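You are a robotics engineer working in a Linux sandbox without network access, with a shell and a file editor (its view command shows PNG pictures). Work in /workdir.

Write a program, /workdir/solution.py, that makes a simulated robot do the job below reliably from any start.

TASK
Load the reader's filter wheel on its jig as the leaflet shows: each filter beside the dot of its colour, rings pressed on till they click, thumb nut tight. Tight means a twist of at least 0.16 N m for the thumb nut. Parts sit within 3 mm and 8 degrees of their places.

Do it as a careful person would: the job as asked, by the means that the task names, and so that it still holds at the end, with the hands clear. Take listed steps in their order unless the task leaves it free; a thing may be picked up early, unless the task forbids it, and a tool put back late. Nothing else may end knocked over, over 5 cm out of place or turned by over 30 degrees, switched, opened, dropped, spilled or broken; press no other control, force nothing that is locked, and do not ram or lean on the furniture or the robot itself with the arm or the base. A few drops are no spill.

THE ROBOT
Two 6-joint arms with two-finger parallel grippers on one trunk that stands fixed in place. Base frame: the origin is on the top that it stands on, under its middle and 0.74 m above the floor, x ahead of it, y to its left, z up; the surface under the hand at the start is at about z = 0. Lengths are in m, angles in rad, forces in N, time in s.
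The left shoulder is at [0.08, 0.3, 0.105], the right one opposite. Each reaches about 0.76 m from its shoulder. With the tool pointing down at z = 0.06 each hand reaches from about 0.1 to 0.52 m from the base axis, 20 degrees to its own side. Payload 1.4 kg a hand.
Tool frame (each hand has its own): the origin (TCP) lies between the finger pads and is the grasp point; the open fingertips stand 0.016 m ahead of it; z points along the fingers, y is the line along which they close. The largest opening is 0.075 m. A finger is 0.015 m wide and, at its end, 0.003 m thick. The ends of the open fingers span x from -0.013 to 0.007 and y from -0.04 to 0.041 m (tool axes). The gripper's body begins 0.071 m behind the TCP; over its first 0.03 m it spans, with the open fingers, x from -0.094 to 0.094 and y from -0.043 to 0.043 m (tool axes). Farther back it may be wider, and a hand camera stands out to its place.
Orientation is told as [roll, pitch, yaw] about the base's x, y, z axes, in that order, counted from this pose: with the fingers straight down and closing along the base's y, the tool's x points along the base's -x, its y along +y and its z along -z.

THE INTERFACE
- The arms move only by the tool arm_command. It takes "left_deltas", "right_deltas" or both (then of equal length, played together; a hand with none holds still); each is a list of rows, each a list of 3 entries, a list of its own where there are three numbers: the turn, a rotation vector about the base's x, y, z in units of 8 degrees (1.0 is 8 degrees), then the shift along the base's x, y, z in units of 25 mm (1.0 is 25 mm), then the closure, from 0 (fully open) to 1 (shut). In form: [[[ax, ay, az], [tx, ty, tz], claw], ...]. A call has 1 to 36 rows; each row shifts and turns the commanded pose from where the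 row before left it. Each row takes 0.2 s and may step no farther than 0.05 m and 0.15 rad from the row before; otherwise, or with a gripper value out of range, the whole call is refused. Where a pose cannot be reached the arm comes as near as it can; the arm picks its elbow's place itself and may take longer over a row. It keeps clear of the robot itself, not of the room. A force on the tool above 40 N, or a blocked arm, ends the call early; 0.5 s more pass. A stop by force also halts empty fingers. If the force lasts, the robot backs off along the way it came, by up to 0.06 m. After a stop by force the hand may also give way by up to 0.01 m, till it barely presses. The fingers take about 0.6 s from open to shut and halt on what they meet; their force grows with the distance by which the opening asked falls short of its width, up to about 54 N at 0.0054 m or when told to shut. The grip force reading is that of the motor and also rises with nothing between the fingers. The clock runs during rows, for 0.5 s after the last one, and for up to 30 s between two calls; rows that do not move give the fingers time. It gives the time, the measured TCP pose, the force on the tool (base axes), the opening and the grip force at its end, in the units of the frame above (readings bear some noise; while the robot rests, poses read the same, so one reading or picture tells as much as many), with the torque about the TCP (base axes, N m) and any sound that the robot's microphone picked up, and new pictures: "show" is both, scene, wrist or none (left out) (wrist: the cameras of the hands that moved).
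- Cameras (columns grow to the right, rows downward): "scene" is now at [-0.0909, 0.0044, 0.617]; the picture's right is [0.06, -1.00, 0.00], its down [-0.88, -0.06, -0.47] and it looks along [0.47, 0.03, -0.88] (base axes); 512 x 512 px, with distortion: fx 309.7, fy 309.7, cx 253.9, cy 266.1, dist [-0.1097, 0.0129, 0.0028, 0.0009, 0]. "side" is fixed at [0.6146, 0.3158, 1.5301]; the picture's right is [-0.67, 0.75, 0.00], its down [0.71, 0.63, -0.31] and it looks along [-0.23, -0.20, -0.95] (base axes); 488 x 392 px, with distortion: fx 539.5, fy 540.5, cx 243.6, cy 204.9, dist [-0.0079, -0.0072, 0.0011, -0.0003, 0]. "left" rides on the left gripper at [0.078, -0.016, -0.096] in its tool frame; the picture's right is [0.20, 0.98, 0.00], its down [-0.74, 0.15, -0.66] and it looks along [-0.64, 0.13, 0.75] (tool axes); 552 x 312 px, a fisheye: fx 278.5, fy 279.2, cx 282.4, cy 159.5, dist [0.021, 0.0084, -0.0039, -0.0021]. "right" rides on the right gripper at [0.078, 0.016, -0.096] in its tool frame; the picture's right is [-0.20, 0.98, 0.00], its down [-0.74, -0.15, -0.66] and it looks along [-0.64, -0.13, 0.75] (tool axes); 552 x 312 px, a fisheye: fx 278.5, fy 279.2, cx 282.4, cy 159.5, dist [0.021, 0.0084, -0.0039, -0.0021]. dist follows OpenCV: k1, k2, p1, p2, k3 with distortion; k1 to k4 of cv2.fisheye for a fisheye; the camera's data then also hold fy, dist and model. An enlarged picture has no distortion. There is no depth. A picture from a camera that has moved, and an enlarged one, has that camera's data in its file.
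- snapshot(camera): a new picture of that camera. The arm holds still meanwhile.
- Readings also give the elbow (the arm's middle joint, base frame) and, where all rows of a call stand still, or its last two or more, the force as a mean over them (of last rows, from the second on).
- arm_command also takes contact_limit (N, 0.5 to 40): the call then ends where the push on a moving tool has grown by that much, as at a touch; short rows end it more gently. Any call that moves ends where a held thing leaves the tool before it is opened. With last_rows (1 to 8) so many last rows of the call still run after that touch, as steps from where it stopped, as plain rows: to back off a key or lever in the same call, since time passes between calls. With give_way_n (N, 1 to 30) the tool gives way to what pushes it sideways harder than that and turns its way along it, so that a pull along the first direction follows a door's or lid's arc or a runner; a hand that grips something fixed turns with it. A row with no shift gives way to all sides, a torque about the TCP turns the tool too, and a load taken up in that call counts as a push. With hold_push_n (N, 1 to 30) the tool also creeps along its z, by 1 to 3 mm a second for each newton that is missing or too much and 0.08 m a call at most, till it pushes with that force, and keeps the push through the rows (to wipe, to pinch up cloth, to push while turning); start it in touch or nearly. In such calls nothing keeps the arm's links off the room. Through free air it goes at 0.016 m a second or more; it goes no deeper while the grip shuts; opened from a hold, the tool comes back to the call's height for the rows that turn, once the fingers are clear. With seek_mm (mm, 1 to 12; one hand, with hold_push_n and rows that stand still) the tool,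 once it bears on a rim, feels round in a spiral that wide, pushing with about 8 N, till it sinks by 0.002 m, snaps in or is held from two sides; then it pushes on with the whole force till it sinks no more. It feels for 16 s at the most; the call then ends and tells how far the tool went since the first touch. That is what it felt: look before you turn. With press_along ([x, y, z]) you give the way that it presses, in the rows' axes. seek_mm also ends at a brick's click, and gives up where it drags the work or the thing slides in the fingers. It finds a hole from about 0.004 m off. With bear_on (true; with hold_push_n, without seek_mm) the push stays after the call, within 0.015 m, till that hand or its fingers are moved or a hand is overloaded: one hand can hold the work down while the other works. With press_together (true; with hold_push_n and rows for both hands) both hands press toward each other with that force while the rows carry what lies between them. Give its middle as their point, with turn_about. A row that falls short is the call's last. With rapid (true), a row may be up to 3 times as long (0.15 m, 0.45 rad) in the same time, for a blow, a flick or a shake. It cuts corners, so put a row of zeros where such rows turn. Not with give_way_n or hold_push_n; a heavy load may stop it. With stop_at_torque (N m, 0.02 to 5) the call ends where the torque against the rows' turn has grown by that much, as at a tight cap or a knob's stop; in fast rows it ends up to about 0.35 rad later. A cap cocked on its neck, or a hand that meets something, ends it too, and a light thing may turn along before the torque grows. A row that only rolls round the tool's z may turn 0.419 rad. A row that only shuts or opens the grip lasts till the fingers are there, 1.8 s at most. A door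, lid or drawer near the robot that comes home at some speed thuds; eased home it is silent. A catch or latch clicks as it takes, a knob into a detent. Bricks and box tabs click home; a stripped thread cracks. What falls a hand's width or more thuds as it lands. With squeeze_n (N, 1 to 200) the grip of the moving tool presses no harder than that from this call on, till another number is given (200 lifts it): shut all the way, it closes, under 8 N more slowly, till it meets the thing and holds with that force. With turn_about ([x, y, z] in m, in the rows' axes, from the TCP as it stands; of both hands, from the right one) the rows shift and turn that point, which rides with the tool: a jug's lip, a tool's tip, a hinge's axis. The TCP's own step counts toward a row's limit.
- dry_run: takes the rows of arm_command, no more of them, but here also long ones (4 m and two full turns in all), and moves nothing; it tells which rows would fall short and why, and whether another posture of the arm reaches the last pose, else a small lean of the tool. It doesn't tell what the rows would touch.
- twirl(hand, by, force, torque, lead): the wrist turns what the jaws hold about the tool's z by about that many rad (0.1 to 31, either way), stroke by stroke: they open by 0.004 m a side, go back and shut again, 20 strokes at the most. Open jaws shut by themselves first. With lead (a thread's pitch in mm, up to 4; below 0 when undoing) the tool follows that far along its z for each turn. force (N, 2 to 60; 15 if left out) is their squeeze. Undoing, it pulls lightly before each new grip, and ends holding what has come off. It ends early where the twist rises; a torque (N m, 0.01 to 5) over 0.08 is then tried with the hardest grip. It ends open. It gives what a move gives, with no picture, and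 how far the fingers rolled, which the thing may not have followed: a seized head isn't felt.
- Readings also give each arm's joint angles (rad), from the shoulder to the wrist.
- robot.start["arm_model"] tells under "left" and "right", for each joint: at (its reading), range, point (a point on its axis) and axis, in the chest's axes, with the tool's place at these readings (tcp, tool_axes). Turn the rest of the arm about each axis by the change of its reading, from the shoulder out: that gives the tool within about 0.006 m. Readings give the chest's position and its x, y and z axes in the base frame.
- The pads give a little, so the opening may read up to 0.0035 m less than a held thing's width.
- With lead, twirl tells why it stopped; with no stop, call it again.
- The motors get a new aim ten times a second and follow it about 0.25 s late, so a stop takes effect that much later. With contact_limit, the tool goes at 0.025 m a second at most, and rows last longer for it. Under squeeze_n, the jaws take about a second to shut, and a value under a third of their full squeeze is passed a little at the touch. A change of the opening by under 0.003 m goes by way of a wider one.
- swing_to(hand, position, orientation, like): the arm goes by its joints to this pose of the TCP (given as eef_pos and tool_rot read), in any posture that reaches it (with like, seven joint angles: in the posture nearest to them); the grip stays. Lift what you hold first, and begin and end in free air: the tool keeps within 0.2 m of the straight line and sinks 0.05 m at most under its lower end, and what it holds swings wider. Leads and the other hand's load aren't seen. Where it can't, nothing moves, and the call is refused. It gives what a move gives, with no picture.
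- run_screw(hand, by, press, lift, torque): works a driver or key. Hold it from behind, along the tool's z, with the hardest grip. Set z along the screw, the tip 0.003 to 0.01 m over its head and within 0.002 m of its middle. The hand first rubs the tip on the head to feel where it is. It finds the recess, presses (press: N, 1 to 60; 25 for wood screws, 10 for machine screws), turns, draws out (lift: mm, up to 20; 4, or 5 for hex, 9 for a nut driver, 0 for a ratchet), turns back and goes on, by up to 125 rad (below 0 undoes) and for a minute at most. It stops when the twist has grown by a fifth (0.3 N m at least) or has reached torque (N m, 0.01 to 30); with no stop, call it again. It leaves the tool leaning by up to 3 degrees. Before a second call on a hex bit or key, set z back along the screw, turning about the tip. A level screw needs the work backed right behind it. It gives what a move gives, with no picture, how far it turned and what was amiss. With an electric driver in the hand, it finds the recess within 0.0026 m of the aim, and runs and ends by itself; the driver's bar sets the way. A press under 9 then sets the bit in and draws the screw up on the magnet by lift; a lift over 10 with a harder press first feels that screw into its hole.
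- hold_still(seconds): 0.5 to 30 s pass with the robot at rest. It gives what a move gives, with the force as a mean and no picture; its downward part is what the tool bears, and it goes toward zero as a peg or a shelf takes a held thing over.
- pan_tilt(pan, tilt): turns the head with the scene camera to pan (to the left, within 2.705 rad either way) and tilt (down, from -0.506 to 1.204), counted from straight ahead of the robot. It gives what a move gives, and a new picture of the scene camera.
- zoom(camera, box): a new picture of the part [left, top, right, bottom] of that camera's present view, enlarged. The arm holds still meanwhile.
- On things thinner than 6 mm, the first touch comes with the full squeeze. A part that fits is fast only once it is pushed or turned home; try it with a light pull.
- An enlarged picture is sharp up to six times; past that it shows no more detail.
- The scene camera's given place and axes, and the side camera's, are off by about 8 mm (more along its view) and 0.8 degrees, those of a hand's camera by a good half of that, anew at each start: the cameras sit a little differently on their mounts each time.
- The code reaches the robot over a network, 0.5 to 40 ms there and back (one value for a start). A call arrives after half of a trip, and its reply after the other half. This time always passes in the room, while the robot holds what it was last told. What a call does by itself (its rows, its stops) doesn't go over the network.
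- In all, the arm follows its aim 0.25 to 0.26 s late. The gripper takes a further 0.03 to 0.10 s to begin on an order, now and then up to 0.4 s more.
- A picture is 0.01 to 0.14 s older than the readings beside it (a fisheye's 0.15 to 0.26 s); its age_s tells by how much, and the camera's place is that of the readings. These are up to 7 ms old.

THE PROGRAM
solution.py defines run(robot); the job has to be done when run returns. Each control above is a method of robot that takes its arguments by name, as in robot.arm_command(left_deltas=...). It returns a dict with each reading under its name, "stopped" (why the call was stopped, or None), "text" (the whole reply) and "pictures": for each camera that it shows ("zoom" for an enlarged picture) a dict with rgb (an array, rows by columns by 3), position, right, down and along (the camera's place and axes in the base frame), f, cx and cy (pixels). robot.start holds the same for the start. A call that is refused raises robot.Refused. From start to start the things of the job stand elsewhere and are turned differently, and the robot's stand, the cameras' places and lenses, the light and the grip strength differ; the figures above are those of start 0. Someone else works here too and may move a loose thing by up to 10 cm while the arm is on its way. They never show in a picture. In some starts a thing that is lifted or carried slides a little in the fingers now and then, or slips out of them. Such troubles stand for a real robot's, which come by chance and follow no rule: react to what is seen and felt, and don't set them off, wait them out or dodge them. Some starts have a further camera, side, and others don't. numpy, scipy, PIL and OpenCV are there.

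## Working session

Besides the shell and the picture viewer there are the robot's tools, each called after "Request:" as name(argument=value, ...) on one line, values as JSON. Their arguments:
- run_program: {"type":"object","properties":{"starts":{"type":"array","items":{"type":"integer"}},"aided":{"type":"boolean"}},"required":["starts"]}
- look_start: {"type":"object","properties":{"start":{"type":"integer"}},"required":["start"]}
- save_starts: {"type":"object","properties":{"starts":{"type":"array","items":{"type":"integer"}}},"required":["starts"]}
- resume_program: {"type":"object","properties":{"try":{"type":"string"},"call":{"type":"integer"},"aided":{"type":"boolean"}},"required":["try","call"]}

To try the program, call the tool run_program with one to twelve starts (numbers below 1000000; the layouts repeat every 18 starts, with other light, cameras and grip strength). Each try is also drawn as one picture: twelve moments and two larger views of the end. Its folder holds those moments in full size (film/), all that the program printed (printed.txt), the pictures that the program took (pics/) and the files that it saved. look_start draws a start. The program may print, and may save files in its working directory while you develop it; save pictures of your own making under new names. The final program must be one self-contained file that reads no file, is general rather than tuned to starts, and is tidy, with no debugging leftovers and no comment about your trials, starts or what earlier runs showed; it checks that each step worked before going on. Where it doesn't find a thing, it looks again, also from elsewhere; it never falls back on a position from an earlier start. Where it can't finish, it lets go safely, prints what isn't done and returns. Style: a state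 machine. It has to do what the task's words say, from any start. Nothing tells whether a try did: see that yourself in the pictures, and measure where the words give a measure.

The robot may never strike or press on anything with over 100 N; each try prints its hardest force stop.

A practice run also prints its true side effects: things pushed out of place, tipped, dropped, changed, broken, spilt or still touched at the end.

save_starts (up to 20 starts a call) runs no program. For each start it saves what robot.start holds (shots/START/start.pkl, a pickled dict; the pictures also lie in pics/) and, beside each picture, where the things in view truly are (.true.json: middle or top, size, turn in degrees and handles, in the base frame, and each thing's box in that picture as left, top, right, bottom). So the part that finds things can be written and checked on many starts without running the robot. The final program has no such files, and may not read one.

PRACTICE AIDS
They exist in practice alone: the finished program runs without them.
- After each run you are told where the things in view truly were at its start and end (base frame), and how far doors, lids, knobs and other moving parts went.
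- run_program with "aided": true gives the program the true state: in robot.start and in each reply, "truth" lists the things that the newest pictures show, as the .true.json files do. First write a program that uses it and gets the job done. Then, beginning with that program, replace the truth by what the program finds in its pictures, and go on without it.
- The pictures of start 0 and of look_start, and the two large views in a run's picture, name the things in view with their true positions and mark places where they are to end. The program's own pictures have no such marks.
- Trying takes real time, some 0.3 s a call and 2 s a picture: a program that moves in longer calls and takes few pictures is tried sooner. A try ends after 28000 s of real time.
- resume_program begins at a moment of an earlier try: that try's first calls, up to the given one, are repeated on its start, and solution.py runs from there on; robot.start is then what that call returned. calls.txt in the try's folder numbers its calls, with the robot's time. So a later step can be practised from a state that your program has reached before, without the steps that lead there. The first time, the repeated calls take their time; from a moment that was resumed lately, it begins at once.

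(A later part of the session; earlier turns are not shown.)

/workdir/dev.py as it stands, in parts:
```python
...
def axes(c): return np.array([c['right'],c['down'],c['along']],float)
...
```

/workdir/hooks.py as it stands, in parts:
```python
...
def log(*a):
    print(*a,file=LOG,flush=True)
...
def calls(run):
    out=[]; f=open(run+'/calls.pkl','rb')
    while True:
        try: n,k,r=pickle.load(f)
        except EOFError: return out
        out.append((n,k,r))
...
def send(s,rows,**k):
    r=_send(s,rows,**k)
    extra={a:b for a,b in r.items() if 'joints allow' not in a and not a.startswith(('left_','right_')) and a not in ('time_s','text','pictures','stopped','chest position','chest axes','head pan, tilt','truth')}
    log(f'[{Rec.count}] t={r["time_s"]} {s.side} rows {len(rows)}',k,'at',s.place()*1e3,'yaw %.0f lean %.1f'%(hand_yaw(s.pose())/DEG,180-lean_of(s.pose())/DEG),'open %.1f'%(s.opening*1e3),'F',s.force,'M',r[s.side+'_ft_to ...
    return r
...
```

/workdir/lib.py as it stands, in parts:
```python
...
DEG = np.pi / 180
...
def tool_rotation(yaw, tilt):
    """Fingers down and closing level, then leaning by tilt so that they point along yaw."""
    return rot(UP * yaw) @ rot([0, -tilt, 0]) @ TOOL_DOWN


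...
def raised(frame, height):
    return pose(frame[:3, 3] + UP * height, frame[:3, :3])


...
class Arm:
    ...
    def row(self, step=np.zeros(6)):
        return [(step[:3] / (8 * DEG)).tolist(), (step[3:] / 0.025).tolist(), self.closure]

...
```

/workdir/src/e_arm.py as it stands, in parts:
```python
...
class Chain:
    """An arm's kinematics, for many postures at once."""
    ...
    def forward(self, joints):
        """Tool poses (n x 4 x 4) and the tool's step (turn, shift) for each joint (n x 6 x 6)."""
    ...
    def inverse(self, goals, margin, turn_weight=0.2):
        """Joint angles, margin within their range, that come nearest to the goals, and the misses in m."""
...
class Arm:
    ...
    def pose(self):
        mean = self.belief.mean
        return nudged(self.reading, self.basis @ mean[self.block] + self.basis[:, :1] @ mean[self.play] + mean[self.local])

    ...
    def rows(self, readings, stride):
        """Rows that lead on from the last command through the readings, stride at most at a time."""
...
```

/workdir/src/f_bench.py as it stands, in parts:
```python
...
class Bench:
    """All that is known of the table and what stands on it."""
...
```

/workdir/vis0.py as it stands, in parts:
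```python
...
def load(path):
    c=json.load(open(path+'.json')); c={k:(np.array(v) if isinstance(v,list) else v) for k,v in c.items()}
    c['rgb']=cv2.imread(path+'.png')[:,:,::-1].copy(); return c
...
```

```bash
cd /workdir && awk '/PICK blue/,/PICK green/' runs/015_start0/log.txt | cut -c1-260;  awk '/PICK orange/,/PICK ring/' runs/015_start0/log.txt | head -18 | cut -c1-300
```

```text
PICK blue filter left [  0.87   8.   -70.   -40.  ]
[148] t=258.5 right rows 30 {} at [  95.33 -545.    200.31] yaw -80 lean 9.9 open 31.4 F [-0.1 -1.5  0.9] M [-0.03, 0.02, -0.01]  
[149] t=264.1 left rows 25 {} at [359.54 299.83 200.53] yaw -0 lean 10.0 open 38.3 F [-1.9 -0.7 -1.3] M [0.03, 0.0, -0.03]  
[150] t=269.9 left rows 26 {} at [167.64  22.05  95.81] yaw -70 lean 8.0 open 38.3 F [-0.4  1.2 -0.8] M [-0.03, -0.01, 0.03]  
  [151] match filter share 0.85 n 137 at [166.5   18.29   0.91] d [-0.19 -0.06  0.24] [-2.57 -1.26  0.91] rest [-0.01  0.01  0.04]
True
[152] t=272.8 left rows 11 {} at [167.2   21.49  54.53] yaw -70 lean 8.0 open 38.3 F [-0.4  1.1 -1.3] M [0.0, 0.02, -0.05]  
  [153] match filter share 0.70 n 114 at [167.98  19.76   0.98] d [-0.05 -0.04 -0.1 ] [-0.76  0.05  0.9 ] rest [-0.01  0.03  0.04]
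True
[154] t=274.9 left rows 6 {} at [167.12  21.62  27.03] yaw -70 lean 7.9 open 38.3 F [ 0.  -0.1  0.4] M [0.02, 0.01, 0.0]  
grip err [-0.07 -0.04  0.07] [ 0.66  0.65 -0.88]
[155] t=276.1 left rows 2 {} at [166.39  21.48  26.74] yaw -70 lean 7.9 open 23.3 F [ 1.1 -0.2  0.5] M [0.03, 0.01, -0.02]  
held [ 1.31  1.59 26.71]
[156] t=277.8 left rows 6 {} at [165.31  21.79  53.67] yaw -70 lean 7.8 open 23.3 F [ 0.6 -0.2 -1.5] M [0.0, 0.0, -0.02]  
  [157] match filter share 0.69 n 77 at [166.1   19.67  27.05] d [1.26 1.06 0.23] [0.06 0.1  0.02] rest [-0. -0. -0.]
True
held [ 1.37  0.09 26.68] lean 1.7545683703690005
[158] t=285.2 left rows 32 {} at [422.49  -0.72  72.78] yaw -40 lean 9.1 open 23.2 F [ 3.5 -2.6  0.7] M [0.0, 0.0, 0.0]  
  [159] match filter share 0.92 n 96 at [425.7   -1.87  45.97] d [-0.74 -2.1  -0.25] [ 0.27 -0.16 -0.24] rest [ 0.02  0.   -0.01]
  [159] match wheel share 0.69 n 168 at [383.43  23.69  15.13] d [ 0.22 -0.05 -0.12] [ 1.23 -0.91  1.07] rest [-0.01  0.01  0.03]
  OFF (True, True) [-0.81 -1.81 -0.01] [-2.64  0.66 28.03] held [ 1.1   0.13 26.97]
[160] t=288.0 left rows 9 {} at [425.93   0.65  55.76] yaw -40 lean 7.6 open 23.2 F [ 1.3 -1.   0.9] M [0.02, -0.01, 0.02]  
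  [161] match filter share 0.93 n 97 at [428.36  -1.36  28.29] d [ 0.01 -0.41 -0.08] [ 0.63 -0.35 -0.6 ] rest [ 0.02 -0.   -0.01]
  [161] match wheel share 0.69 n 160 at [382.31  24.56  13.98] d [ 0.08 -0.08 -0.06] [ 0.05  0.04 -0.08] rest [ 0.01 -0.   -0.01]
  OFF (True, True) [-0.16 -0.44  0.  ] [ 0.77  0.4  11.73] held [ 0.8  0.2 27.3]
[162] t=290.3 left rows 7 {} at [425.98   0.1   56.29] yaw -40 lean 7.3 open 23.2 F [-2.5  1.9 -1.4] M [-0.03, -0.03, -0.02]  
  [163] match filter share 0.92 n 96 at [428.26  -1.9   28.77] d [-0.   -0.23 -0.05] [ 0.34 -0.18 -0.33] rest [ 0.01 -0.   -0.01]
  [163] match wheel share 0.65 n 155 at [382.44  24.25  14.11] d [ 0.06 -0.09 -0.01] [ 0.18 -0.27  0.05] rest [ 0.01 -0.   -0.02]
  OFF (True, True) [-0.14 -0.14  0.  ] [ 0.65  0.03 12.  ] held [ 0.68  0.23 27.43]
[164] t=292.6 left rows 7 {} at [424.74   0.17  54.74] yaw -40 lean 6.9 open 23.2 F [ 3.  -2.2  1.3] M [-0.03, 0.05, -0.01]  
  [165] match filter share 0.89 n 93 at [426.79  -1.7   27.25] d [ 0.08 -0.22 -0.07] [ 0.2  -0.06 -0.17] rest [ 0.01  0.   -0.01]
  [165] match wheel share 0.65 n 157 at [382.68  24.45  14.22] d [ 0.02 -0.07 -0.07] [ 0.41 -0.04  0.16] rest [ 0.01 -0.   -0.01]
  [165] match wheel share 0.70 n 169 at [382.68  24.47  14.17] d [ 0.18 -0.01 -0.07] [ 0.4  -0.02  0.11] rest [-0.  0.  0.]
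  OFF (True, True) [ 0.05  0.13 -0.  ] [-0.96 -0.01 10.39] held [ 0.64  0.25 27.48]
[166] t=295.1 left rows 7 {} at [425.74  -0.77  55.6 ] yaw -40 lean 6.9 open 23.2 F [ 2.2 -1.9 -0.1] M [0.02, 0.01, -0.01]  
  [167] match filter share 0.88 n 91 at [427.92  -2.58  28.07] d [ 0.15 -0.24 -0.09] [ 0.21 -0.04 -0.17] rest [ 0.01  0.   -0.01]
  [167] match wheel share 0.71 n 167 at [382.72  24.11  14.53] d [ 0.13 -0.02 -0.02] [ 0.43 -0.35  0.47] rest [-0.02  0.01  0.05]
  OFF (True, True) [ 0.04  0.08 -0.  ] [ 0.13 -0.61 10.91] held [ 0.6   0.27 27.52]
[168] t=297.5 left rows 7 {} at [425.18   0.09  54.93] yaw -40 lean 6.8 open 23.2 F [ 4.1 -2.8  0. ] M [0.02, 0.01, -0.03]  
[169] t=299.2 left rows 6 {} at [425.15   0.02  43.57] yaw -40 lean 6.8 open 23.2 F [-4.3  4.5 -2. ] M [-0.04, -0.04, -0.03]  
  [170] match filter share 0.94 n 67 at [426.7   -1.51  16.59] d [-0.02  0.2   0.05] [-0.41  0.23  0.42] rest [-0.1   0.04  0.09]
  [170] match wheel share 0.67 n 138 at [381.86  24.62  13.9 ] d [ 0.   -0.    0.04] [-0.44  0.21 -0.16] rest [-0.  0.  0.]
  OFF (True, True) [ 0.21  0.08 -0.  ] [ 0.2  -0.25 -0.59] held [ 0.62  0.27 27.5 ]
[171] t=300.8 left rows 2 {} at [425.2   -1.89  44.93] yaw -40 lean 6.9 open 31.3 F [ 1.2 -1.6  0.8] M [-0.01, 0.0, 0.01]  
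[172] t=302.5 left rows 6 {} at [450.95 -24.25  75.77] yaw -40 lean 15.2 open 31.3 F [-3.9  4.2 -3.4] M [-0.6, -0.73, -0.02]  
  [173] match wheel share 0.09 n 7 at [381.    24.23  14.03] d [ 0.05 -0.07 -0.27] [-1.29 -0.2  -0.04] rest [ 0.35 -0.13 -1.07]
  [173] match wheel share 0.14 n 16 at [387.87  21.37  15.04] d [ 0.16 -0.26 -0.91] [ 5.58 -3.06  0.98] rest [ 0.07  0.04 -0.21]
  [173] match filter share 0.19 n 30 at [430.2   -5.24  23.45] d [ 1.11  2.29 -0.44] [ 2.92 -3.58  6.53] rest [0.01 0.   0.05]
  [173] match filter share 0.24 n 39 at [429.74  -7.72  26.2 ] d [ 0.59  3.11 -0.22] [ 2.47 -6.06  9.27] rest [-0.05  0.03  0.09]
sight False False
local [0. 0. 0.] 0.0
PICK green filter right [ 1.15 16.    0.   40.  ]
PICK orange filter left [  0.53   0.   -70.   -40.  ]
[221] t=398.8 right rows 31 {} at [  95.83 -543.89  199.77] yaw -80 lean 9.6 open 31.5 F [-0.6  1.6 -0.9] M [-0.02, 0.0, -0.02]  
[222] t=404.4 left rows 25 {} at [353.78 303.24 200.2 ] yaw -0 lean 8.3 open 38.0 F [ 0.   0.  -0.5] M [0.01, 0.02, -0.03]  
[223] t=410.4 left rows 27 {} at [ 171.61 -108.87   94.09] yaw -70 lean 0.9 open 38.0 F [ 1.4 -2.9  0.3] M [-0.08, 0.0, 0.03]  
  [224] match filter share 0.86 n 138 at [ 174.04 -107.25    1.01] d [ 0.05  0.08 -0.25] [-2.36  1.75  1.03] rest [-0.01  0.02  0.03]
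True
[225] t=413.3 left rows 11 {} at [ 173.19 -105.28   54.88] yaw -70 lean 1.1 open 38.0 F [-0.8  3.3 -1.5] M [-0.01, -0.01, 0.04]  
  [226] match filter share 0.85 n 138 at [ 175.85 -108.84   -0.26] d [-0.31 -0.16 -0.8 ] [-0.5  -0.11 -0.33] rest [ 0.02 -0.03 -0.03]
True
[227] t=415.3 left rows 6 {} at [ 174.08 -104.98   26.42] yaw -70 lean 0.9 open 38.0 F [ 1.  -1.2  0.8] M [0.03, -0.03, 0.01]  
grip err [-0.8  -0.35 -0.17] [ 1.89 -2.76 -0.85]
[228] t=416.4 left rows 2 {} at [ 172.99 -105.19   25.95] yaw -70 lean 1.0 open 23.5 F [ 0.5 -1.1  1. ] M [-0.01, 0.0, 0.0]  
held [-4.86  1.96 25.8 ]
[229] t=418.2 left rows 6 {} at [ 170.6  -104.21   53.75] yaw -70 lean 1.3 open 23.5 F [ 0.9 -1.1 -0.1] M [-0.02, 0.0, -0.02]  
  [230] match filter share 0.80 n 82 at [ 172.28 -108.16   28.02] d [1.7  0.65 0.  ] [0.19 0.08 0.17] rest [ 0. -0. -0.]
True
held [-4.86  0.19 25.64] lean 2.0389424192960504
[231] t=423.0 left rows 20 {} at [331.35  55.35  72.2 ] yaw -40 lean 0.5 open 23.5 F [0.6 1.2 0.4] M [0.01, -0.01, -0.04]  
```

```bash
cd /workdir && python3 - <<'E'
from hooks import *
C=calls('runs/015_start0')
for i in (158,160,168,169,171,172,174):
    n,k,r=C[i-109]
    print(i,n,np.array(r['left_joint angles'])[[0,1,3,4,5,6]]/DEG,r['left_eef_pos'],r['left_tool_rot'],r['time_s'])
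    if i in(171,172): print(np.array([np.r_[np.array(x[0])*8,np.array(x[1])*25] for x in k['left_deltas']])); 
print(C[172-109][2]['text'])
E
```

```text
158 arm_command [39.99 52.02 40.11 76.09 88.81  2.41] [0.425, -0.0136, 0.0745] [-0.03, -0.204, -0.656] 285.2
160 arm_command [39.59 55.58 37.13 77.12 88.29  2.01] [0.4288, -0.0138, 0.0582] [-0.037, -0.176, -0.655] 288.0
168 arm_command [39.59 57.52 33.8  79.41 88.01  1.89] [0.4286, -0.0147, 0.0575] [-0.04, -0.162, -0.658] 297.5
169 arm_command [39.71 56.21 38.79 75.57 88.12  2.01] [0.4285, -0.0147, 0.0461] [-0.038, -0.162, -0.658] 299.2
171 arm_command [39.71 56.49 37.99 75.97 88.12  1.89] [0.4288, -0.0156, 0.0473] [-0.038, -0.164, -0.66] 300.8
[[0. 0. 0. 0. 0. 0.]
 [0. 0. 0. 0. 0. 0.]]
172 arm_command [39.82 61.31 21.49 79.18 88.12  1.89] [0.4546, -0.0378, 0.0799] [-0.044, -0.312, -0.66] 302.5
[[ 0.03 -0.01 -0.06 -0.16 -0.41  7.63]
 [ 0.03 -0.01 -0.06 -0.16 -0.41  7.63]
 [ 0.03 -0.01 -0.06 -0.16 -0.41  7.63]
 [ 0.03 -0.01 -0.06 -0.16 -0.41  7.63]
 [ 0.    0.    0.    0.    0.    0.  ]
 [ 0.    0.    0.    0.    0.    0.  ]]
174 arm_command [-81.99   0.69  86.    87.38  89.9   -2.29] [0.0926, 0.5434, 0.1991] [0.002, -0.103, 1.393] 311.1
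time_s: 302.5
left_eef_pos: [0.4546, -0.0378, 0.0799]
left_tool_rot: [-0.044, -0.312, -0.66]
left_wrist_force: [-3.9, 4.2, -3.4]
left_mean force: [-4.37, 3.66, -2.67]
left_ft_torque: [-0.6, -0.73, -0.02]
left_opening: 0.0313
left_gripper_force: 0.0
left_joint angles: [0.695, 1.07, 0.0, 0.375, 1.382, 1.538, 0.033]
left_elbow: [0.2539, 0.14, 0.2285]
right_eef_pos: [0.1011, -0.536, 0.1992]
right_tool_rot: [0.0, -0.15, -1.396]
right_wrist_force: [0.1, 0.0, -0.6]
right_mean force: [0.22, -0.35, -0.11]
right_ft_torque: [0.0, 0.01, -0.04]
right_opening: 0.0314
right_gripper_force: 0.0
right_joint angles: [-1.398, -0.052, 0.0, 1.562, 1.482, 1.571, -0.002]
right_elbow: [0.0605, -0.307, 0.3668]
left joints allow a turn about the tool's z of: [2.094, -2.094]
chest position: [-0.0001, 0.0, 0.105]
chest axes: [[1.0, 0.0, 0.0], [0.0, 1.0, 0.0], [0.0, 0.0, 1.0]]
head pan, tilt: [0.063, 1.082]
```

```bash
cd /workdir && cat > solution.py <<'E'
import sys
sys.path.insert(0,'/workdir')
from ex import *
def run(robot):
    import pickle
    C=calls('/workdir/runs/015_start0'); k=C[172-109][1]
    ch=Chain(robot.start['arm_model']['left'],np.array(robot.start['chest position']))
    def rd(r,s='left'): return pose(r[s+'_eef_pos'],Rotation.from_euler('xyz',r[s+'_tool_rot']).as_matrix()@TOOL_DOWN)
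    def show(r): log(r['time_s'],np.array(r['left_joint angles'])[[0,1,3,4,5,6]]/DEG,np.array(r['left_eef_pos'])*1e3,np.array(r['left_tool_rot'])/DEG,r['left_wrist_force'],[v for a,v in r.items() if 'reach' in a])
    show(robot.start); R=rd(robot.start)
    j,m=ch.inverse(np.array([raised(R,h) for h in np.arange(0,.04,.005)]),0); log(np.c_[j/DEG,m*1e3])
    log(robot.dry_run(left_deltas=k['left_deltas'])['text'])
    show(robot.arm_command(**k))
    for i in range(4): show(robot.hold_still(seconds=.5))
    dn=[[[0,0,0],[0,0,-.2],k['left_deltas'][0][2]]]; up=[[[0,0,0],[0,0,.1],k['left_deltas'][0][2]]]
    show(robot.arm_command(left_deltas=dn*4,show='none'))
    for i in range(10): show(robot.arm_command(left_deltas=up,show='none'))
E
```

```text
(no output)
```

Request:
resume_program(try="runs/015_start0", call=171)

```text
start 0: the program ran to its end; ended at 316 s after 17 calls; force stops 0; side effects: none; picture: runs/016_start0/film.png
truly, at the start (base frame, m): filter wheel middle [0.215, 0.226, 0.013], turned -70.0 degrees; purple filter middle [0.323, -0.171, 0.009], turned -94.0 degrees; blue filter middle [0.172, 0.016, 0.009], turned -176.0 degrees; green filter middle [0.301, -0.293, 0.009], turned -134.0 degrees; yellow filter middle [0.296, -0.218, 0.009], turned -156.0 degrees; orange filter middle [0.179, -0.111, 0.009], turned -31.0 degrees; red filter middle [0.209, -0.055, 0.009], turned -135.0 degrees; dust cover middle [0.475, 0.35, 0.009], turned 66.0 degrees; retaining ring middle [0.406, -0.138, 0.008], turned -6.0 degrees; retaining ring middle [0.397, -0.203, 0.008], turned -101.0 degrees; retaining ring middle [0.416, -0.308, 0.008], turned -70.0 degrees; retaining ring middle [0.488, -0.029, 0.008], turned 19.0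 degrees; retaining ring middle [0.466, -0.174, 0.008], turned -5.0 degrees; retaining ring middle [0.564, -0.239, 0.008], turned -28.0 degrees; thumb nut middle [0.479, 0.153, 0.012], turned -127.0 degrees; red sample tube middle [0.268, -0.431, 0.065], turned -90.0 degrees
truly, at the end (base frame, m): filter wheel middle [0.387, 0.02, 0.027], turned -91.0 degrees; purple filter middle [0.386, -0.032, 0.026], turned -94.0 degrees; blue filter middle [0.431, -0.007, 0.026], turned -145.0 degrees; green filter middle [0.301, -0.293, 0.009], turned -134.0 degrees; yellow filter middle [0.296, -0.218, 0.009], turned -156.0 degrees; orange filter middle [0.179, -0.111, 0.009], turned -31.0 degrees; red filter middle [0.342, -0.006, 0.026], turned -115.0 degrees; dust cover middle [0.475, 0.35, 0.009], turned 66.0 degrees; retaining ring middle [0.406, -0.138, 0.008], turned -6.0 degrees; retaining ring middle [0.397, -0.203, 0.008], turned -101.0 degrees; retaining ring middle [0.416, -0.308, 0.008], turned -70.0 degrees; retaining ring middle [0.488, -0.029, 0.008], turned 19.0 degrees; retaining ring middle [0.466, -0.174, 0.008], turned -5.0 degrees; retaining ring middle [0.564, -0.239, 0.008], turned -28.0 degrees; thumb nut middle [0.479, 0.153, 0.012], turned -127.0 degrees; wheel leaflet middle [0.623, 0.02, 0.133], turned -90.0 degrees
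```

```bash
cd /workdir && cat runs/016_start0/log.txt | cut -c1-260
```

```text
300.8 [39.71 56.09 38.62 75.57 88.18  1.89] [429.  -15.3  48.3] [ -2.06  -9.57 -37.7 ] [-3.3, 2.3, -0.5] []
[[39.74 56.29 38.17 75.92 88.28  2.    0.  ]
 [39.74 56.76 36.11 77.5  88.28  2.    0.  ]
 [39.74 57.37 33.8  79.21 88.28  2.    0.  ]
 [39.74 58.17 31.12 81.1  88.28  2.    0.  ]
 [39.74 59.24 27.87 83.27 88.28  2.    0.  ]
 [39.74 60.86 23.5  86.01 88.28  2.    0.  ]
 [39.74 61.86 20.35 88.   88.28  2.01  0.72]
 [39.74 61.08 20.8  88.   88.27  2.02  2.24]]
every row is in reach
302.6 [39.88 61.82 20.63 79.01 88.18  2.01] [456.7 -40.4  80.3] [ -2.46 -18.62 -37.82] [-3.6, 3.1, -3.1] []
303.6 [39.88 61.82 20.28 79.01 88.18  2.01] [457.4 -41.   81.5] [ -2.52 -18.91 -37.82] [-5.5, 3.0, -2.9] []
304.7 [39.88 61.82 20.28 79.01 88.18  2.01] [457.4 -41.   81.5] [ -2.52 -18.91 -37.82] [-3.8, 2.8, -3.0] []
305.7 [39.88 61.82 20.23 79.01 88.18  2.01] [457.5 -41.1  81.5] [ -2.52 -18.91 -37.82] [-3.1, 3.2, -2.5] []
306.8 [39.88 61.82 20.23 79.01 88.18  2.01] [457.5 -41.1  81.5] [ -2.52 -18.91 -37.82] [-2.5, 2.6, -2.3] []
308.1 [39.88 57.81 33.12 79.53 88.18  2.01] [428.7 -17.   57.4] [ -2.12  -9.51 -37.93] [4.2, -4.1, -0.2] []
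308.9 [39.88 57.7  32.6  79.93 88.18  2.01] [428.4 -17.1  60.4] [ -2.12  -9.68 -37.87] [-2.5, 3.0, -1.3] []
309.6 [39.88 57.98 31.8  80.5  88.18  2.01] [428.2 -16.7  61.7] [ -2.12  -9.63 -37.87] [3.6, -3.5, 1.3] []
310.4 [39.88 57.98 30.83 81.3  88.18  2.01] [428.2 -16.5  66. ] [ -2.23  -9.8  -37.87] [-2.1, 4.0, -1.5] []
311.1 [39.88 58.79 28.71 81.47 88.18  2.01] [431.9 -20.1  68. ] [ -2.23 -10.89 -37.87] [-6.4, 4.6, -2.5] []
311.8 [39.88 58.79 28.19 81.47 88.18  2.01] [433.2 -21.2  70.3] [ -2.23 -11.4  -37.93] [-5.0, 4.3, -1.0] []
312.6 [39.88 59.82 25.61 80.79 88.18  2.01] [440.7 -27.6  73.4] [ -2.29 -13.69 -37.93] [-4.3, 3.7, -2.0] []
313.3 [39.88 61.59 21.77 79.3  88.18  2.01] [452.9 -37.9  76.4] [ -2.41 -17.3  -37.87] [-3.8, 4.3, -2.6] []
314.1 [39.99 61.99 20.23 79.01 88.18  2.01] [457.2 -41.5  80.5] [ -2.52 -18.79 -37.82] [-3.1, 2.4, -1.9] []
314.8 [39.88 62.22 19.19 79.01 88.18  2.01] [459.1 -42.9  83.2] [ -2.46 -19.6  -37.82] [-1.3, 1.9, -2.8] []
315.9 [39.88 60.1  22.29 79.7  88.18  2.01] [451.3 -35.8  86.2] [ -2.52 -17.82 -37.82] [-5.1, 4.3, -1.7] []
```

```bash
cd /workdir && cat > solution.py <<'E'
import sys
sys.path.insert(0,'/workdir')
from ex import *
import hooks
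def run(robot):
    b=Bench(robot); L=hooks.LOG
    for a,az in ((b.arms[0],20),(b.arms[0],-40),(b.arms[1],-20),(b.arms[1],42)):
        sg=np.sign(a.chain.axes[0,2]); log(a.side,az)
        for sh,el in ((40,60),(50,35),(55,20),(60,10)):
            for w in (74,80,84,87):
                q=np.array([az*sg,sh,el,w,90,0])*DEG
                path=np.linspace(a.joints,q,int(abs(q-a.joints).max()/.1)+2)[1:]
                hooks.LOG=open('/dev/null','w'); r=a.send(a.rows(a.chain.forward(path)[0],.03)+[a.row()]*2); hooks.LOG=L
                log(q[1:4]/DEG,(a.joints-q)/DEG,'z %.0f'%(a.reading[2,3]*1e3),a.force,r[a.side+'_ft_torque'],[v for k,v in r.items() if 'reach' in k])
        q=np.array([20*sg*(1 if a.side=='left' else -1),20,70,75,90,0])*DEG; path=np.linspace(a.joints,q,15)[1:]
        hooks.LOG=open('/dev/null','w'); r=a.send(a.rows(a.chain.forward(path)[0],.03)+[a.row()]*2); hooks.LOG=L
E
```

```text
(no output)
```

Request:
run_program(starts=[0])

```text
start 0: the program ran to its end; ended at 119 s after 68 calls; force stops 0; side effects: none; picture: runs/017_start0/film.png
truly, at the start (base frame, m): filter wheel middle [0.215, 0.226, 0.013], turned -70.0 degrees; purple filter middle [0.323, -0.171, 0.009], turned -94.0 degrees; blue filter middle [0.172, 0.016, 0.009], turned -176.0 degrees; green filter middle [0.301, -0.293, 0.009], turned -134.0 degrees; yellow filter middle [0.296, -0.218, 0.009], turned -156.0 degrees; orange filter middle [0.179, -0.111, 0.009], turned -31.0 degrees; red filter middle [0.209, -0.055, 0.009], turned -135.0 degrees; dust cover middle [0.475, 0.35, 0.009], turned 66.0 degrees; retaining ring middle [0.406, -0.138, 0.008], turned -6.0 degrees; retaining ring middle [0.397, -0.203, 0.008], turned -101.0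 degrees; retaining ring middle [0.416, -0.308, 0.008], turned -70.0 degrees; retaining ring middle [0.488, -0.029, 0.008], turned 19.0 degrees; retaining ring middle [0.466, -0.174, 0.008], turned -5.0 degrees; retaining ring middle [0.564, -0.239, 0.008], turned -28.0 degrees; thumb nut middle [0.479, 0.153, 0.012], turned -127.0 degrees; red sample tube middle [0.268, -0.431, 0.065], turned -90.0 degrees
truly, at the end (base frame, m): filter wheel middle [0.215, 0.226, 0.013], turned -70.0 degrees; purple filter middle [0.323, -0.171, 0.009], turned -94.0 degrees; blue filter middle [0.172, 0.016, 0.009], turned -176.0 degrees; green filter middle [0.301, -0.293, 0.009], turned -134.0 degrees; yellow filter middle [0.296, -0.218, 0.009], turned -156.0 degrees; orange filter middle [0.179, -0.111, 0.009], turned -31.0 degrees; red filter middle [0.209, -0.055, 0.009], turned -135.0 degrees; dust cover middle [0.475, 0.35, 0.009], turned 66.0 degrees; retaining ring middle [0.406, -0.138, 0.008], turned -6.0 degrees; retaining ring middle [0.397, -0.203, 0.008], turned -101.0 degrees; retaining ring middle [0.416, -0.308, 0.008], turned -70.0 degrees; retaining ring middle [0.488, -0.029, 0.008], turned 19.0 degrees; retaining ring middle [0.466, -0.174, 0.008], turned -5.0 degrees; retaining ring middle [0.564, -0.239, 0.008], turned -28.0 degrees; thumb nut middle [0.479, 0.153, 0.012], turned -127.0 degrees; red sample tube middle [0.268, -0.431, 0.065], turned -90.0 degrees
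```

```bash
cd /workdir && cat runs/017_start0/log.txt | cut -c1-200
```

```text
left 20
[40. 60. 74.] [ 0.   -0.12 -0.01  0.03  0.01 -0.11] z 81 [-6.3 -3.1 -1.6] [-0.05, 0.0, -0.05] []
[40. 60. 80.] [ 0.   -0.01 -0.01 -0.02  0.13 -0.17] z 84 [1.4 0.4 0.3] [-0.01, -0.01, 0.03] []
[40. 60. 84.] [ 0.   -0.12 -0.18  0.11  0.13 -0.11] z 88 [0.  0.4 0.1] [-0.01, 0.01, -0.04] []
[40. 60. 87.] [ 0.   -0.12  0.1  -0.88  0.18 -0.11] z 90 [3.6 1.2 0.7] [0.0, -0.08, -0.01] []
[50. 35. 74.] [ 0.   -0.1  -0.28  0.03 -0.1  -0.11] z 118 [-3.4 -1.5 -1.5] [0.02, -0.04, -0.03] []
[50. 35. 80.] [-0.11  0.31 -0.79  0.27  0.01 -0.11] z 114 [-6.8 -1.8 -2.1] [-0.01, -0.02, 0.01] []
[50. 35. 84.] [-0.11  0.48 -1.31 -0.81  0.01 -0.11] z 113 [7.1 3.2 1.3] [0.07, -0.12, 0.05] []
[50. 35. 87.] [ 0.    0.19 -0.51 -3.29  0.01  0.  ] z 112 [5.3 0.5 0.6] [0.12, -0.36, 0.01] []
[55. 20. 74.] [ 0.    0.12 -0.18  0.08  0.01 -0.11] z 150 [-1.4 -1.2 -0.9] [0.01, -0.01, -0.03] []
[55. 20. 80.] [ 0.    0.29 -0.81 -1.1   0.13 -0.11] z 144 [-1.3 -0.7  0.3] [0.02, -0.11, 0.03] []
[55. 20. 84.] [ 0.   -0.63  1.31 -4.42  0.13 -0.11] z 140 [ 2.5  2.2 -0.4] [0.13, -0.35, -0.04] []
[55. 20. 87.] [ 0.   -1.03  2.12 -6.79  0.13 -0.11] z 140 [ 4.1  1.5 -1.2] [0.2, -0.57, 0.0] []
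[60. 10. 74.] [-0.11 -1.67  4.32 -1.18 -0.1  -0.11] z 151 [ 1.7  0.4 -1.6] [0.0, 0.07, 0.03] []
[60. 10. 80.] [ 0.   -4.71  9.48 -5.11  0.01 -0.11] z 147 [-4.5 -1.9 -0.8] [0.02, -0.03, -0.04] []
[60. 10. 84.] [ 0.   -4.71  9.71 -5.22  0.13 -0.11] z 142 [1.4 1.2 0.9] [0.03, 0.02, 0.0] []
[60. 10. 87.] [ 0.   -5.4  11.31 -7.7   0.01 -0.11] z 140 [ 3.3  1.6 -1. ] [0.06, -0.17, 0.01] []
left -40
[40. 60. 74.] [-0.01 -0.41  0.5  -0.2   0.01  0.11] z 81 [-2.8  2.1 -0.8] [-0.04, -0.01, -0.02] []
[40. 60. 80.] [-0.01 -0.12  0.22 -0.02 -0.1   0.11] z 84 [ 1.7 -1.8  1.6] [0.01, -0.03, 0.0] []
[40. 60. 84.] [-0.01 -0.01  0.1  -0.12 -0.22  0.11] z 87 [ 2.4 -2.2 -0.4] [0.02, -0.02, -0.01] []
[40. 60. 87.] [-0.12 -0.12  0.22 -0.83 -0.22  0.11] z 90 [ 2.  -2.5 -0.7] [-0.04, -0.06, -0.03] []
[50. 35. 74.] [-0.01  0.02 -0.39  0.2   0.01  0.  ] z 117 [-6.7  6.2 -2.5] [-0.06, -0.01, 0.0] []
[50. 35. 80.] [-0.12 -0.38  0.58 -0.19 -0.1   0.  ] z 113 [-6.1  5.4 -2.8] [-0.07, -0.01, 0.04] []
[50. 35. 84.] [-0.12 -0.73  1.33 -0.58 -0.1   0.  ] z 111 [ 3.8 -3.2  1.1] [-0.01, 0.02, -0.01] []
[50. 35. 87.] [-0.12  0.02 -0.11 -3.12  0.01  0.  ] z 112 [ 2.1 -1.6  0.1] [-0.2, -0.28, 0.04] []
[55. 20. 74.] [-0.01 -1.03  2.12 -0.78  0.13  0.  ] z 148 [ 0.8 -1.4  0.8] [0.02, 0.03, 0.01] []
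[55. 20. 80.] [-0.01 -1.2   2.29 -0.99  0.13  0.  ] z 142 [ 4.5 -2.7  0.2] [0.04, 0.05, -0.02] []
[55. 20. 84.] [-0.12 -1.31  2.12 -4.02 -0.1   0.  ] z 142 [-2.2  1.9 -2.1] [-0.21, -0.26, -0.01] []
[55. 20. 87.] [-0.12 -0.23  0.23 -7.07 -0.1   0.  ] z 143 [-4.1  2.7 -2.9] [-0.56, -0.65, 0.0] []
[60. 10. 74.] [-0.12 -0.7   2.09  0.31  0.01  0.  ] z 151 [-0.2 -0.1 -1.3] [0.04, 0.08, 0.01] []
[60. 10. 80.] [-0.12 -2.99  5.01 -3.4  -0.27  0.  ] z 153 [-0.2  0.6  0.2] [-0.03, -0.07, 0.01] []
[60. 10. 84.] [-0.12 -4.19  8.11 -4.42 -0.27  0.11] z 144 [-2.8  2.3 -0.7] [-0.04, -0.03, -0.04] []
[60. 10. 87.] [-0.12 -3.68  7.02 -6.38 -0.27  0.  ] z 145 [-1.4  1.7 -0.6] [-0.2, -0.22, -0.01] []
right -20
[40. 60. 74.] [-0.11 -0.29  0.39 -0.09 -0.1  -0.11] z 81 [-2.2  0.9 -0.8] [-0.04, -0.01, -0.02] []
[40. 60. 80.] [-0.11 -0.12  0.22 -0.19 -0.1   0.  ] z 83 [-0.4 -0.8  0. ] [-0.02, 0.01, -0.02] []
[40. 60. 84.] [-0.11 -0.01 -0.01 -0.   -0.1   0.  ] z 87 [-3.6  0.6 -1.2] [-0.01, 0.03, -0.01] []
[40. 60. 87.] [ 0.   -0.01  0.28 -0.08  0.01  0.11] z 90 [ 3.1 -0.5  1.2] [0.03, 0.01, 0.0] []
[50. 35. 74.] [ 0.   -0.32  0.58 -0.32  0.13  0.  ] z 115 [-6.9  2.8 -2.3] [-0.02, -0.06, 0.02] []
[50. 35. 80.] [-0.11 -0.78  1.38 -0.87  0.01  0.  ] z 112 [-2.   0.6 -0.6] [0.0, -0.03, 0.0] []
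[50. 35. 84.] [ 0.   -0.1   0.29 -0.18  0.01  0.11] z 111 [-1.7  1.2 -0.6] [-0.03, -0.02, 0.0] []
[50. 35. 87.] [-0.11 -0.61  1.38 -0.83 -0.1   0.11] z 110 [ 2.7 -1.8  0.9] [0.02, -0.01, 0.0] []
[55. 20. 74.] [ 0.    0.81 -1.49  1.    0.13 -0.11] z 148 [ 2.9 -0.9  0.1] [0.03, 0.04, 0.04] []
[55. 20. 80.] [-0.11 -0.68  1.89 -0.87  0.01 -0.11] z 140 [ 1.3 -1.2 -0.2] [-0.04, 0.01, 0.01] []
[55. 20. 84.] [-0.11 -0.51  1.03 -0.69 -0.22  0.  ] z 138 [ 2.3 -1.   0.4] [-0.05, -0.01, 0.01] []
[55. 20. 87.] [ 0.   -0.8   2.   -1.23  0.01  0.  ] z 134 [ 0.6 -0.8  0.3] [-0.01, 0.01, 0.04] []
[60. 10. 74.] [ 0.   -1.9   3.12 -2.49  0.13 -0.11] z 162 [-0.7  0.4  1.3] [0.02, -0.07, 0.01] []
[60. 10. 80.] [-0.11 -2.99  7.19 -2.59 -0.1   0.  ] z 141 [ 4.3 -0.8 -1.2] [0.03, 0.05, 0.04] []
[60. 10. 84.] [-0.11 -4.08  8.51 -4.42 -0.1   0.  ] z 141 [ 0.4 -0.4 -0.2] [0.02, 0.01, 0.02] []
[60. 10. 87.] [ 0.   -6.03 12.57 -6.5   0.01  0.  ] z 137 [ 1.1 -1.5 -0.1] [0.0, 0.03, 0.01] []
right 42
[40. 60. 74.] [-0.   -0.01 -0.18  0.2   0.01 -0.11] z 81 [-0.4 -0.3  0.4] [0.02, 0.0, 0.0] []
[40. 60. 80.] [-0.   -0.01 -0.18  0.21  0.13 -0.17] z 85 [-3.9 -4.  -2.4] [0.01, -0.02, -0.01] []
[40. 60. 84.] [-0.   -0.29  0.39 -0.18  0.01 -0.17] z 87 [3.1 2.7 0.8] [0.0, -0.02, -0.01] []
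[40. 60. 87.] [-0.12 -0.12 -0.01 -0.03  0.01 -0.17] z 91 [0.7 0.5 0.4] [-0.04, -0.02, -0.03] []
[50. 35. 74.] [-0.12  0.08 -0.51  0.71  0.01  0.11] z 117 [-3.1 -2.5 -1.2] [-0.04, 0.02, 0.03] []
[50. 35. 80.] [-0.   -0.32  0.58 -0.47  0.18  0.  ] z 112 [1.4 1.8 0.9] [0.02, 0.02, 0.03] []
[50. 35. 84.] [-0.12 -0.9   1.9  -1.21  0.01  0.  ] z 110 [ 1.9  2.7 -0.1] [-0.02, -0.01, 0.01] []
[50. 35. 87.] [-0.   -0.1   0.12 -0.2   0.13  0.  ] z 112 [-0.6 -1.6 -0.3] [0.01, 0.01, -0.01] []
[55. 20. 74.] [-0.12 -0.68  1.2  -0.37  0.13  0.  ] z 150 [-0.8 -0.7 -0.1] [0.04, -0.01, 0.01] []
[55. 20. 80.] [-0.   -0.28  0.28 -0.19  0.3   0.  ] z 142 [-0.7 -0.8  0. ] [0.01, -0.01, 0.0] []
[55. 20. 84.] [-0.   -0.63  1.08 -0.69 -0.1   0.  ] z 138 [ 0.  -0.7 -0.4] [0.0, -0.01, 0.01] []
[55. 20. 87.] [-0.12 -0.28  0.68 -0.31  0.01  0.  ] z 135 [1.  0.9 1.1] [-0.04, -0.01, 0.02] []
[60. 10. 74.] [ 0.11 -2.82  5.81 -2.38  0.18  0.11] z 156 [ 1.   1.2 -0.8] [-0.03, 0.01, 0.03] []
[60. 10. 80.] [-0.   -6.08 12.29 -6.37  0.18  0.  ] z 148 [1.  1.7 0.8] [0.02, -0.02, -0.04] []
[60. 10. 84.] [-0.   -6.43 13.09 -6.82  0.13  0.  ] z 141 [ 1.1  1.2 -0.2] [0.02, 0.03, -0.01] []
[60. 10. 87.] [-0.12 -5.91 11.77 -5.98  0.13 -0.11] z 140 [-2.  -2.5 -1.9] [0.07, -0.05, -0.02] []
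```

```bash
cd /workdir && python3 - <<'E'
from hooks import *
S=pickle.load(open('shots/0/start.pkl','rb'))
ch=Chain(S['arm_model']['left'],np.array(S['chest position']))
for z in (.025,.055,.08,.105):
  print('z',z)
  for yaw in (0,45,90):
    out=[]
    for tilt in (0,8,16,24,32):
        rs=np.arange(.3,.66,.005); G=np.array([pose(ch.foot+[r,0,z],tool_rotation(yaw*DEG,tilt*DEG)) for r in rs])
        j,m=ch.inverse(G,0); f=lambda w,e:(rs[(m<3e-4)&(j[:,3]<w*DEG)&(j[:,2]>e*DEG)].tolist() or [0])[-1]
        out.append('%d: %.3f %.3f %.3f'%(tilt,f(70,38),f(78,28),f(88,5)))
    print('  yaw',yaw,' | '.join(out))
E
```

```text
z 0.025
  yaw 0 0: 0.410 0.440 0.460 | 8: 0.470 0.490 0.495 | 16: 0.520 0.525 0.530 | 24: 0.555 0.565 0.565 | 32: 0.590 0.600 0.605
  yaw 45 0: 0.420 0.455 0.475 | 8: 0.470 0.490 0.500 | 16: 0.510 0.520 0.525 | 24: 0.535 0.545 0.550 | 32: 0.560 0.570 0.575
  yaw 90 0: 0.450 0.485 0.505 | 8: 0.450 0.485 0.505 | 16: 0.445 0.480 0.500 | 24: 0.440 0.475 0.500 | 32: 0.425 0.465 0.495
z 0.055
  yaw 0 0: 0.375 0.415 0.445 | 8: 0.445 0.470 0.485 | 16: 0.505 0.515 0.520 | 24: 0.545 0.550 0.555 | 32: 0.580 0.590 0.595
  yaw 45 0: 0.385 0.430 0.455 | 8: 0.440 0.470 0.485 | 16: 0.485 0.505 0.515 | 24: 0.525 0.535 0.540 | 32: 0.550 0.560 0.565
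  yaw 90 0: 0.415 0.460 0.485 | 8: 0.415 0.460 0.485 | 16: 0.410 0.455 0.485 | 24: 0.395 0.445 0.480 | 32: 0.375 0.435 0.475
z 0.08
  yaw 0 0: 0.330 0.390 0.430 | 8: 0.420 0.455 0.470 | 16: 0.485 0.505 0.510 | 24: 0.535 0.540 0.545 | 32: 0.570 0.580 0.585
  yaw 45 0: 0.340 0.400 0.440 | 8: 0.405 0.450 0.475 | 16: 0.460 0.490 0.500 | 24: 0.510 0.525 0.530 | 32: 0.540 0.550 0.555
  yaw 90 0: 0.370 0.430 0.470 | 8: 0.365 0.430 0.470 | 16: 0.355 0.425 0.465 | 24: 0.330 0.415 0.460 | 32: 0.000 0.400 0.455
z 0.105
  yaw 0 0: 0.000 0.350 0.405 | 8: 0.375 0.425 0.455 | 16: 0.460 0.485 0.495 | 24: 0.520 0.530 0.535 | 32: 0.560 0.565 0.570
  yaw 45 0: 0.000 0.360 0.415 | 8: 0.360 0.420 0.455 | 16: 0.430 0.465 0.485 | 24: 0.485 0.505 0.515 | 32: 0.530 0.535 0.540
  yaw 90 0: 0.000 0.390 0.445 | 8: 0.000 0.390 0.445 | 16: 0.000 0.380 0.440 | 24: 0.000 0.365 0.435 | 32: 0.000 0.330 0.425
```

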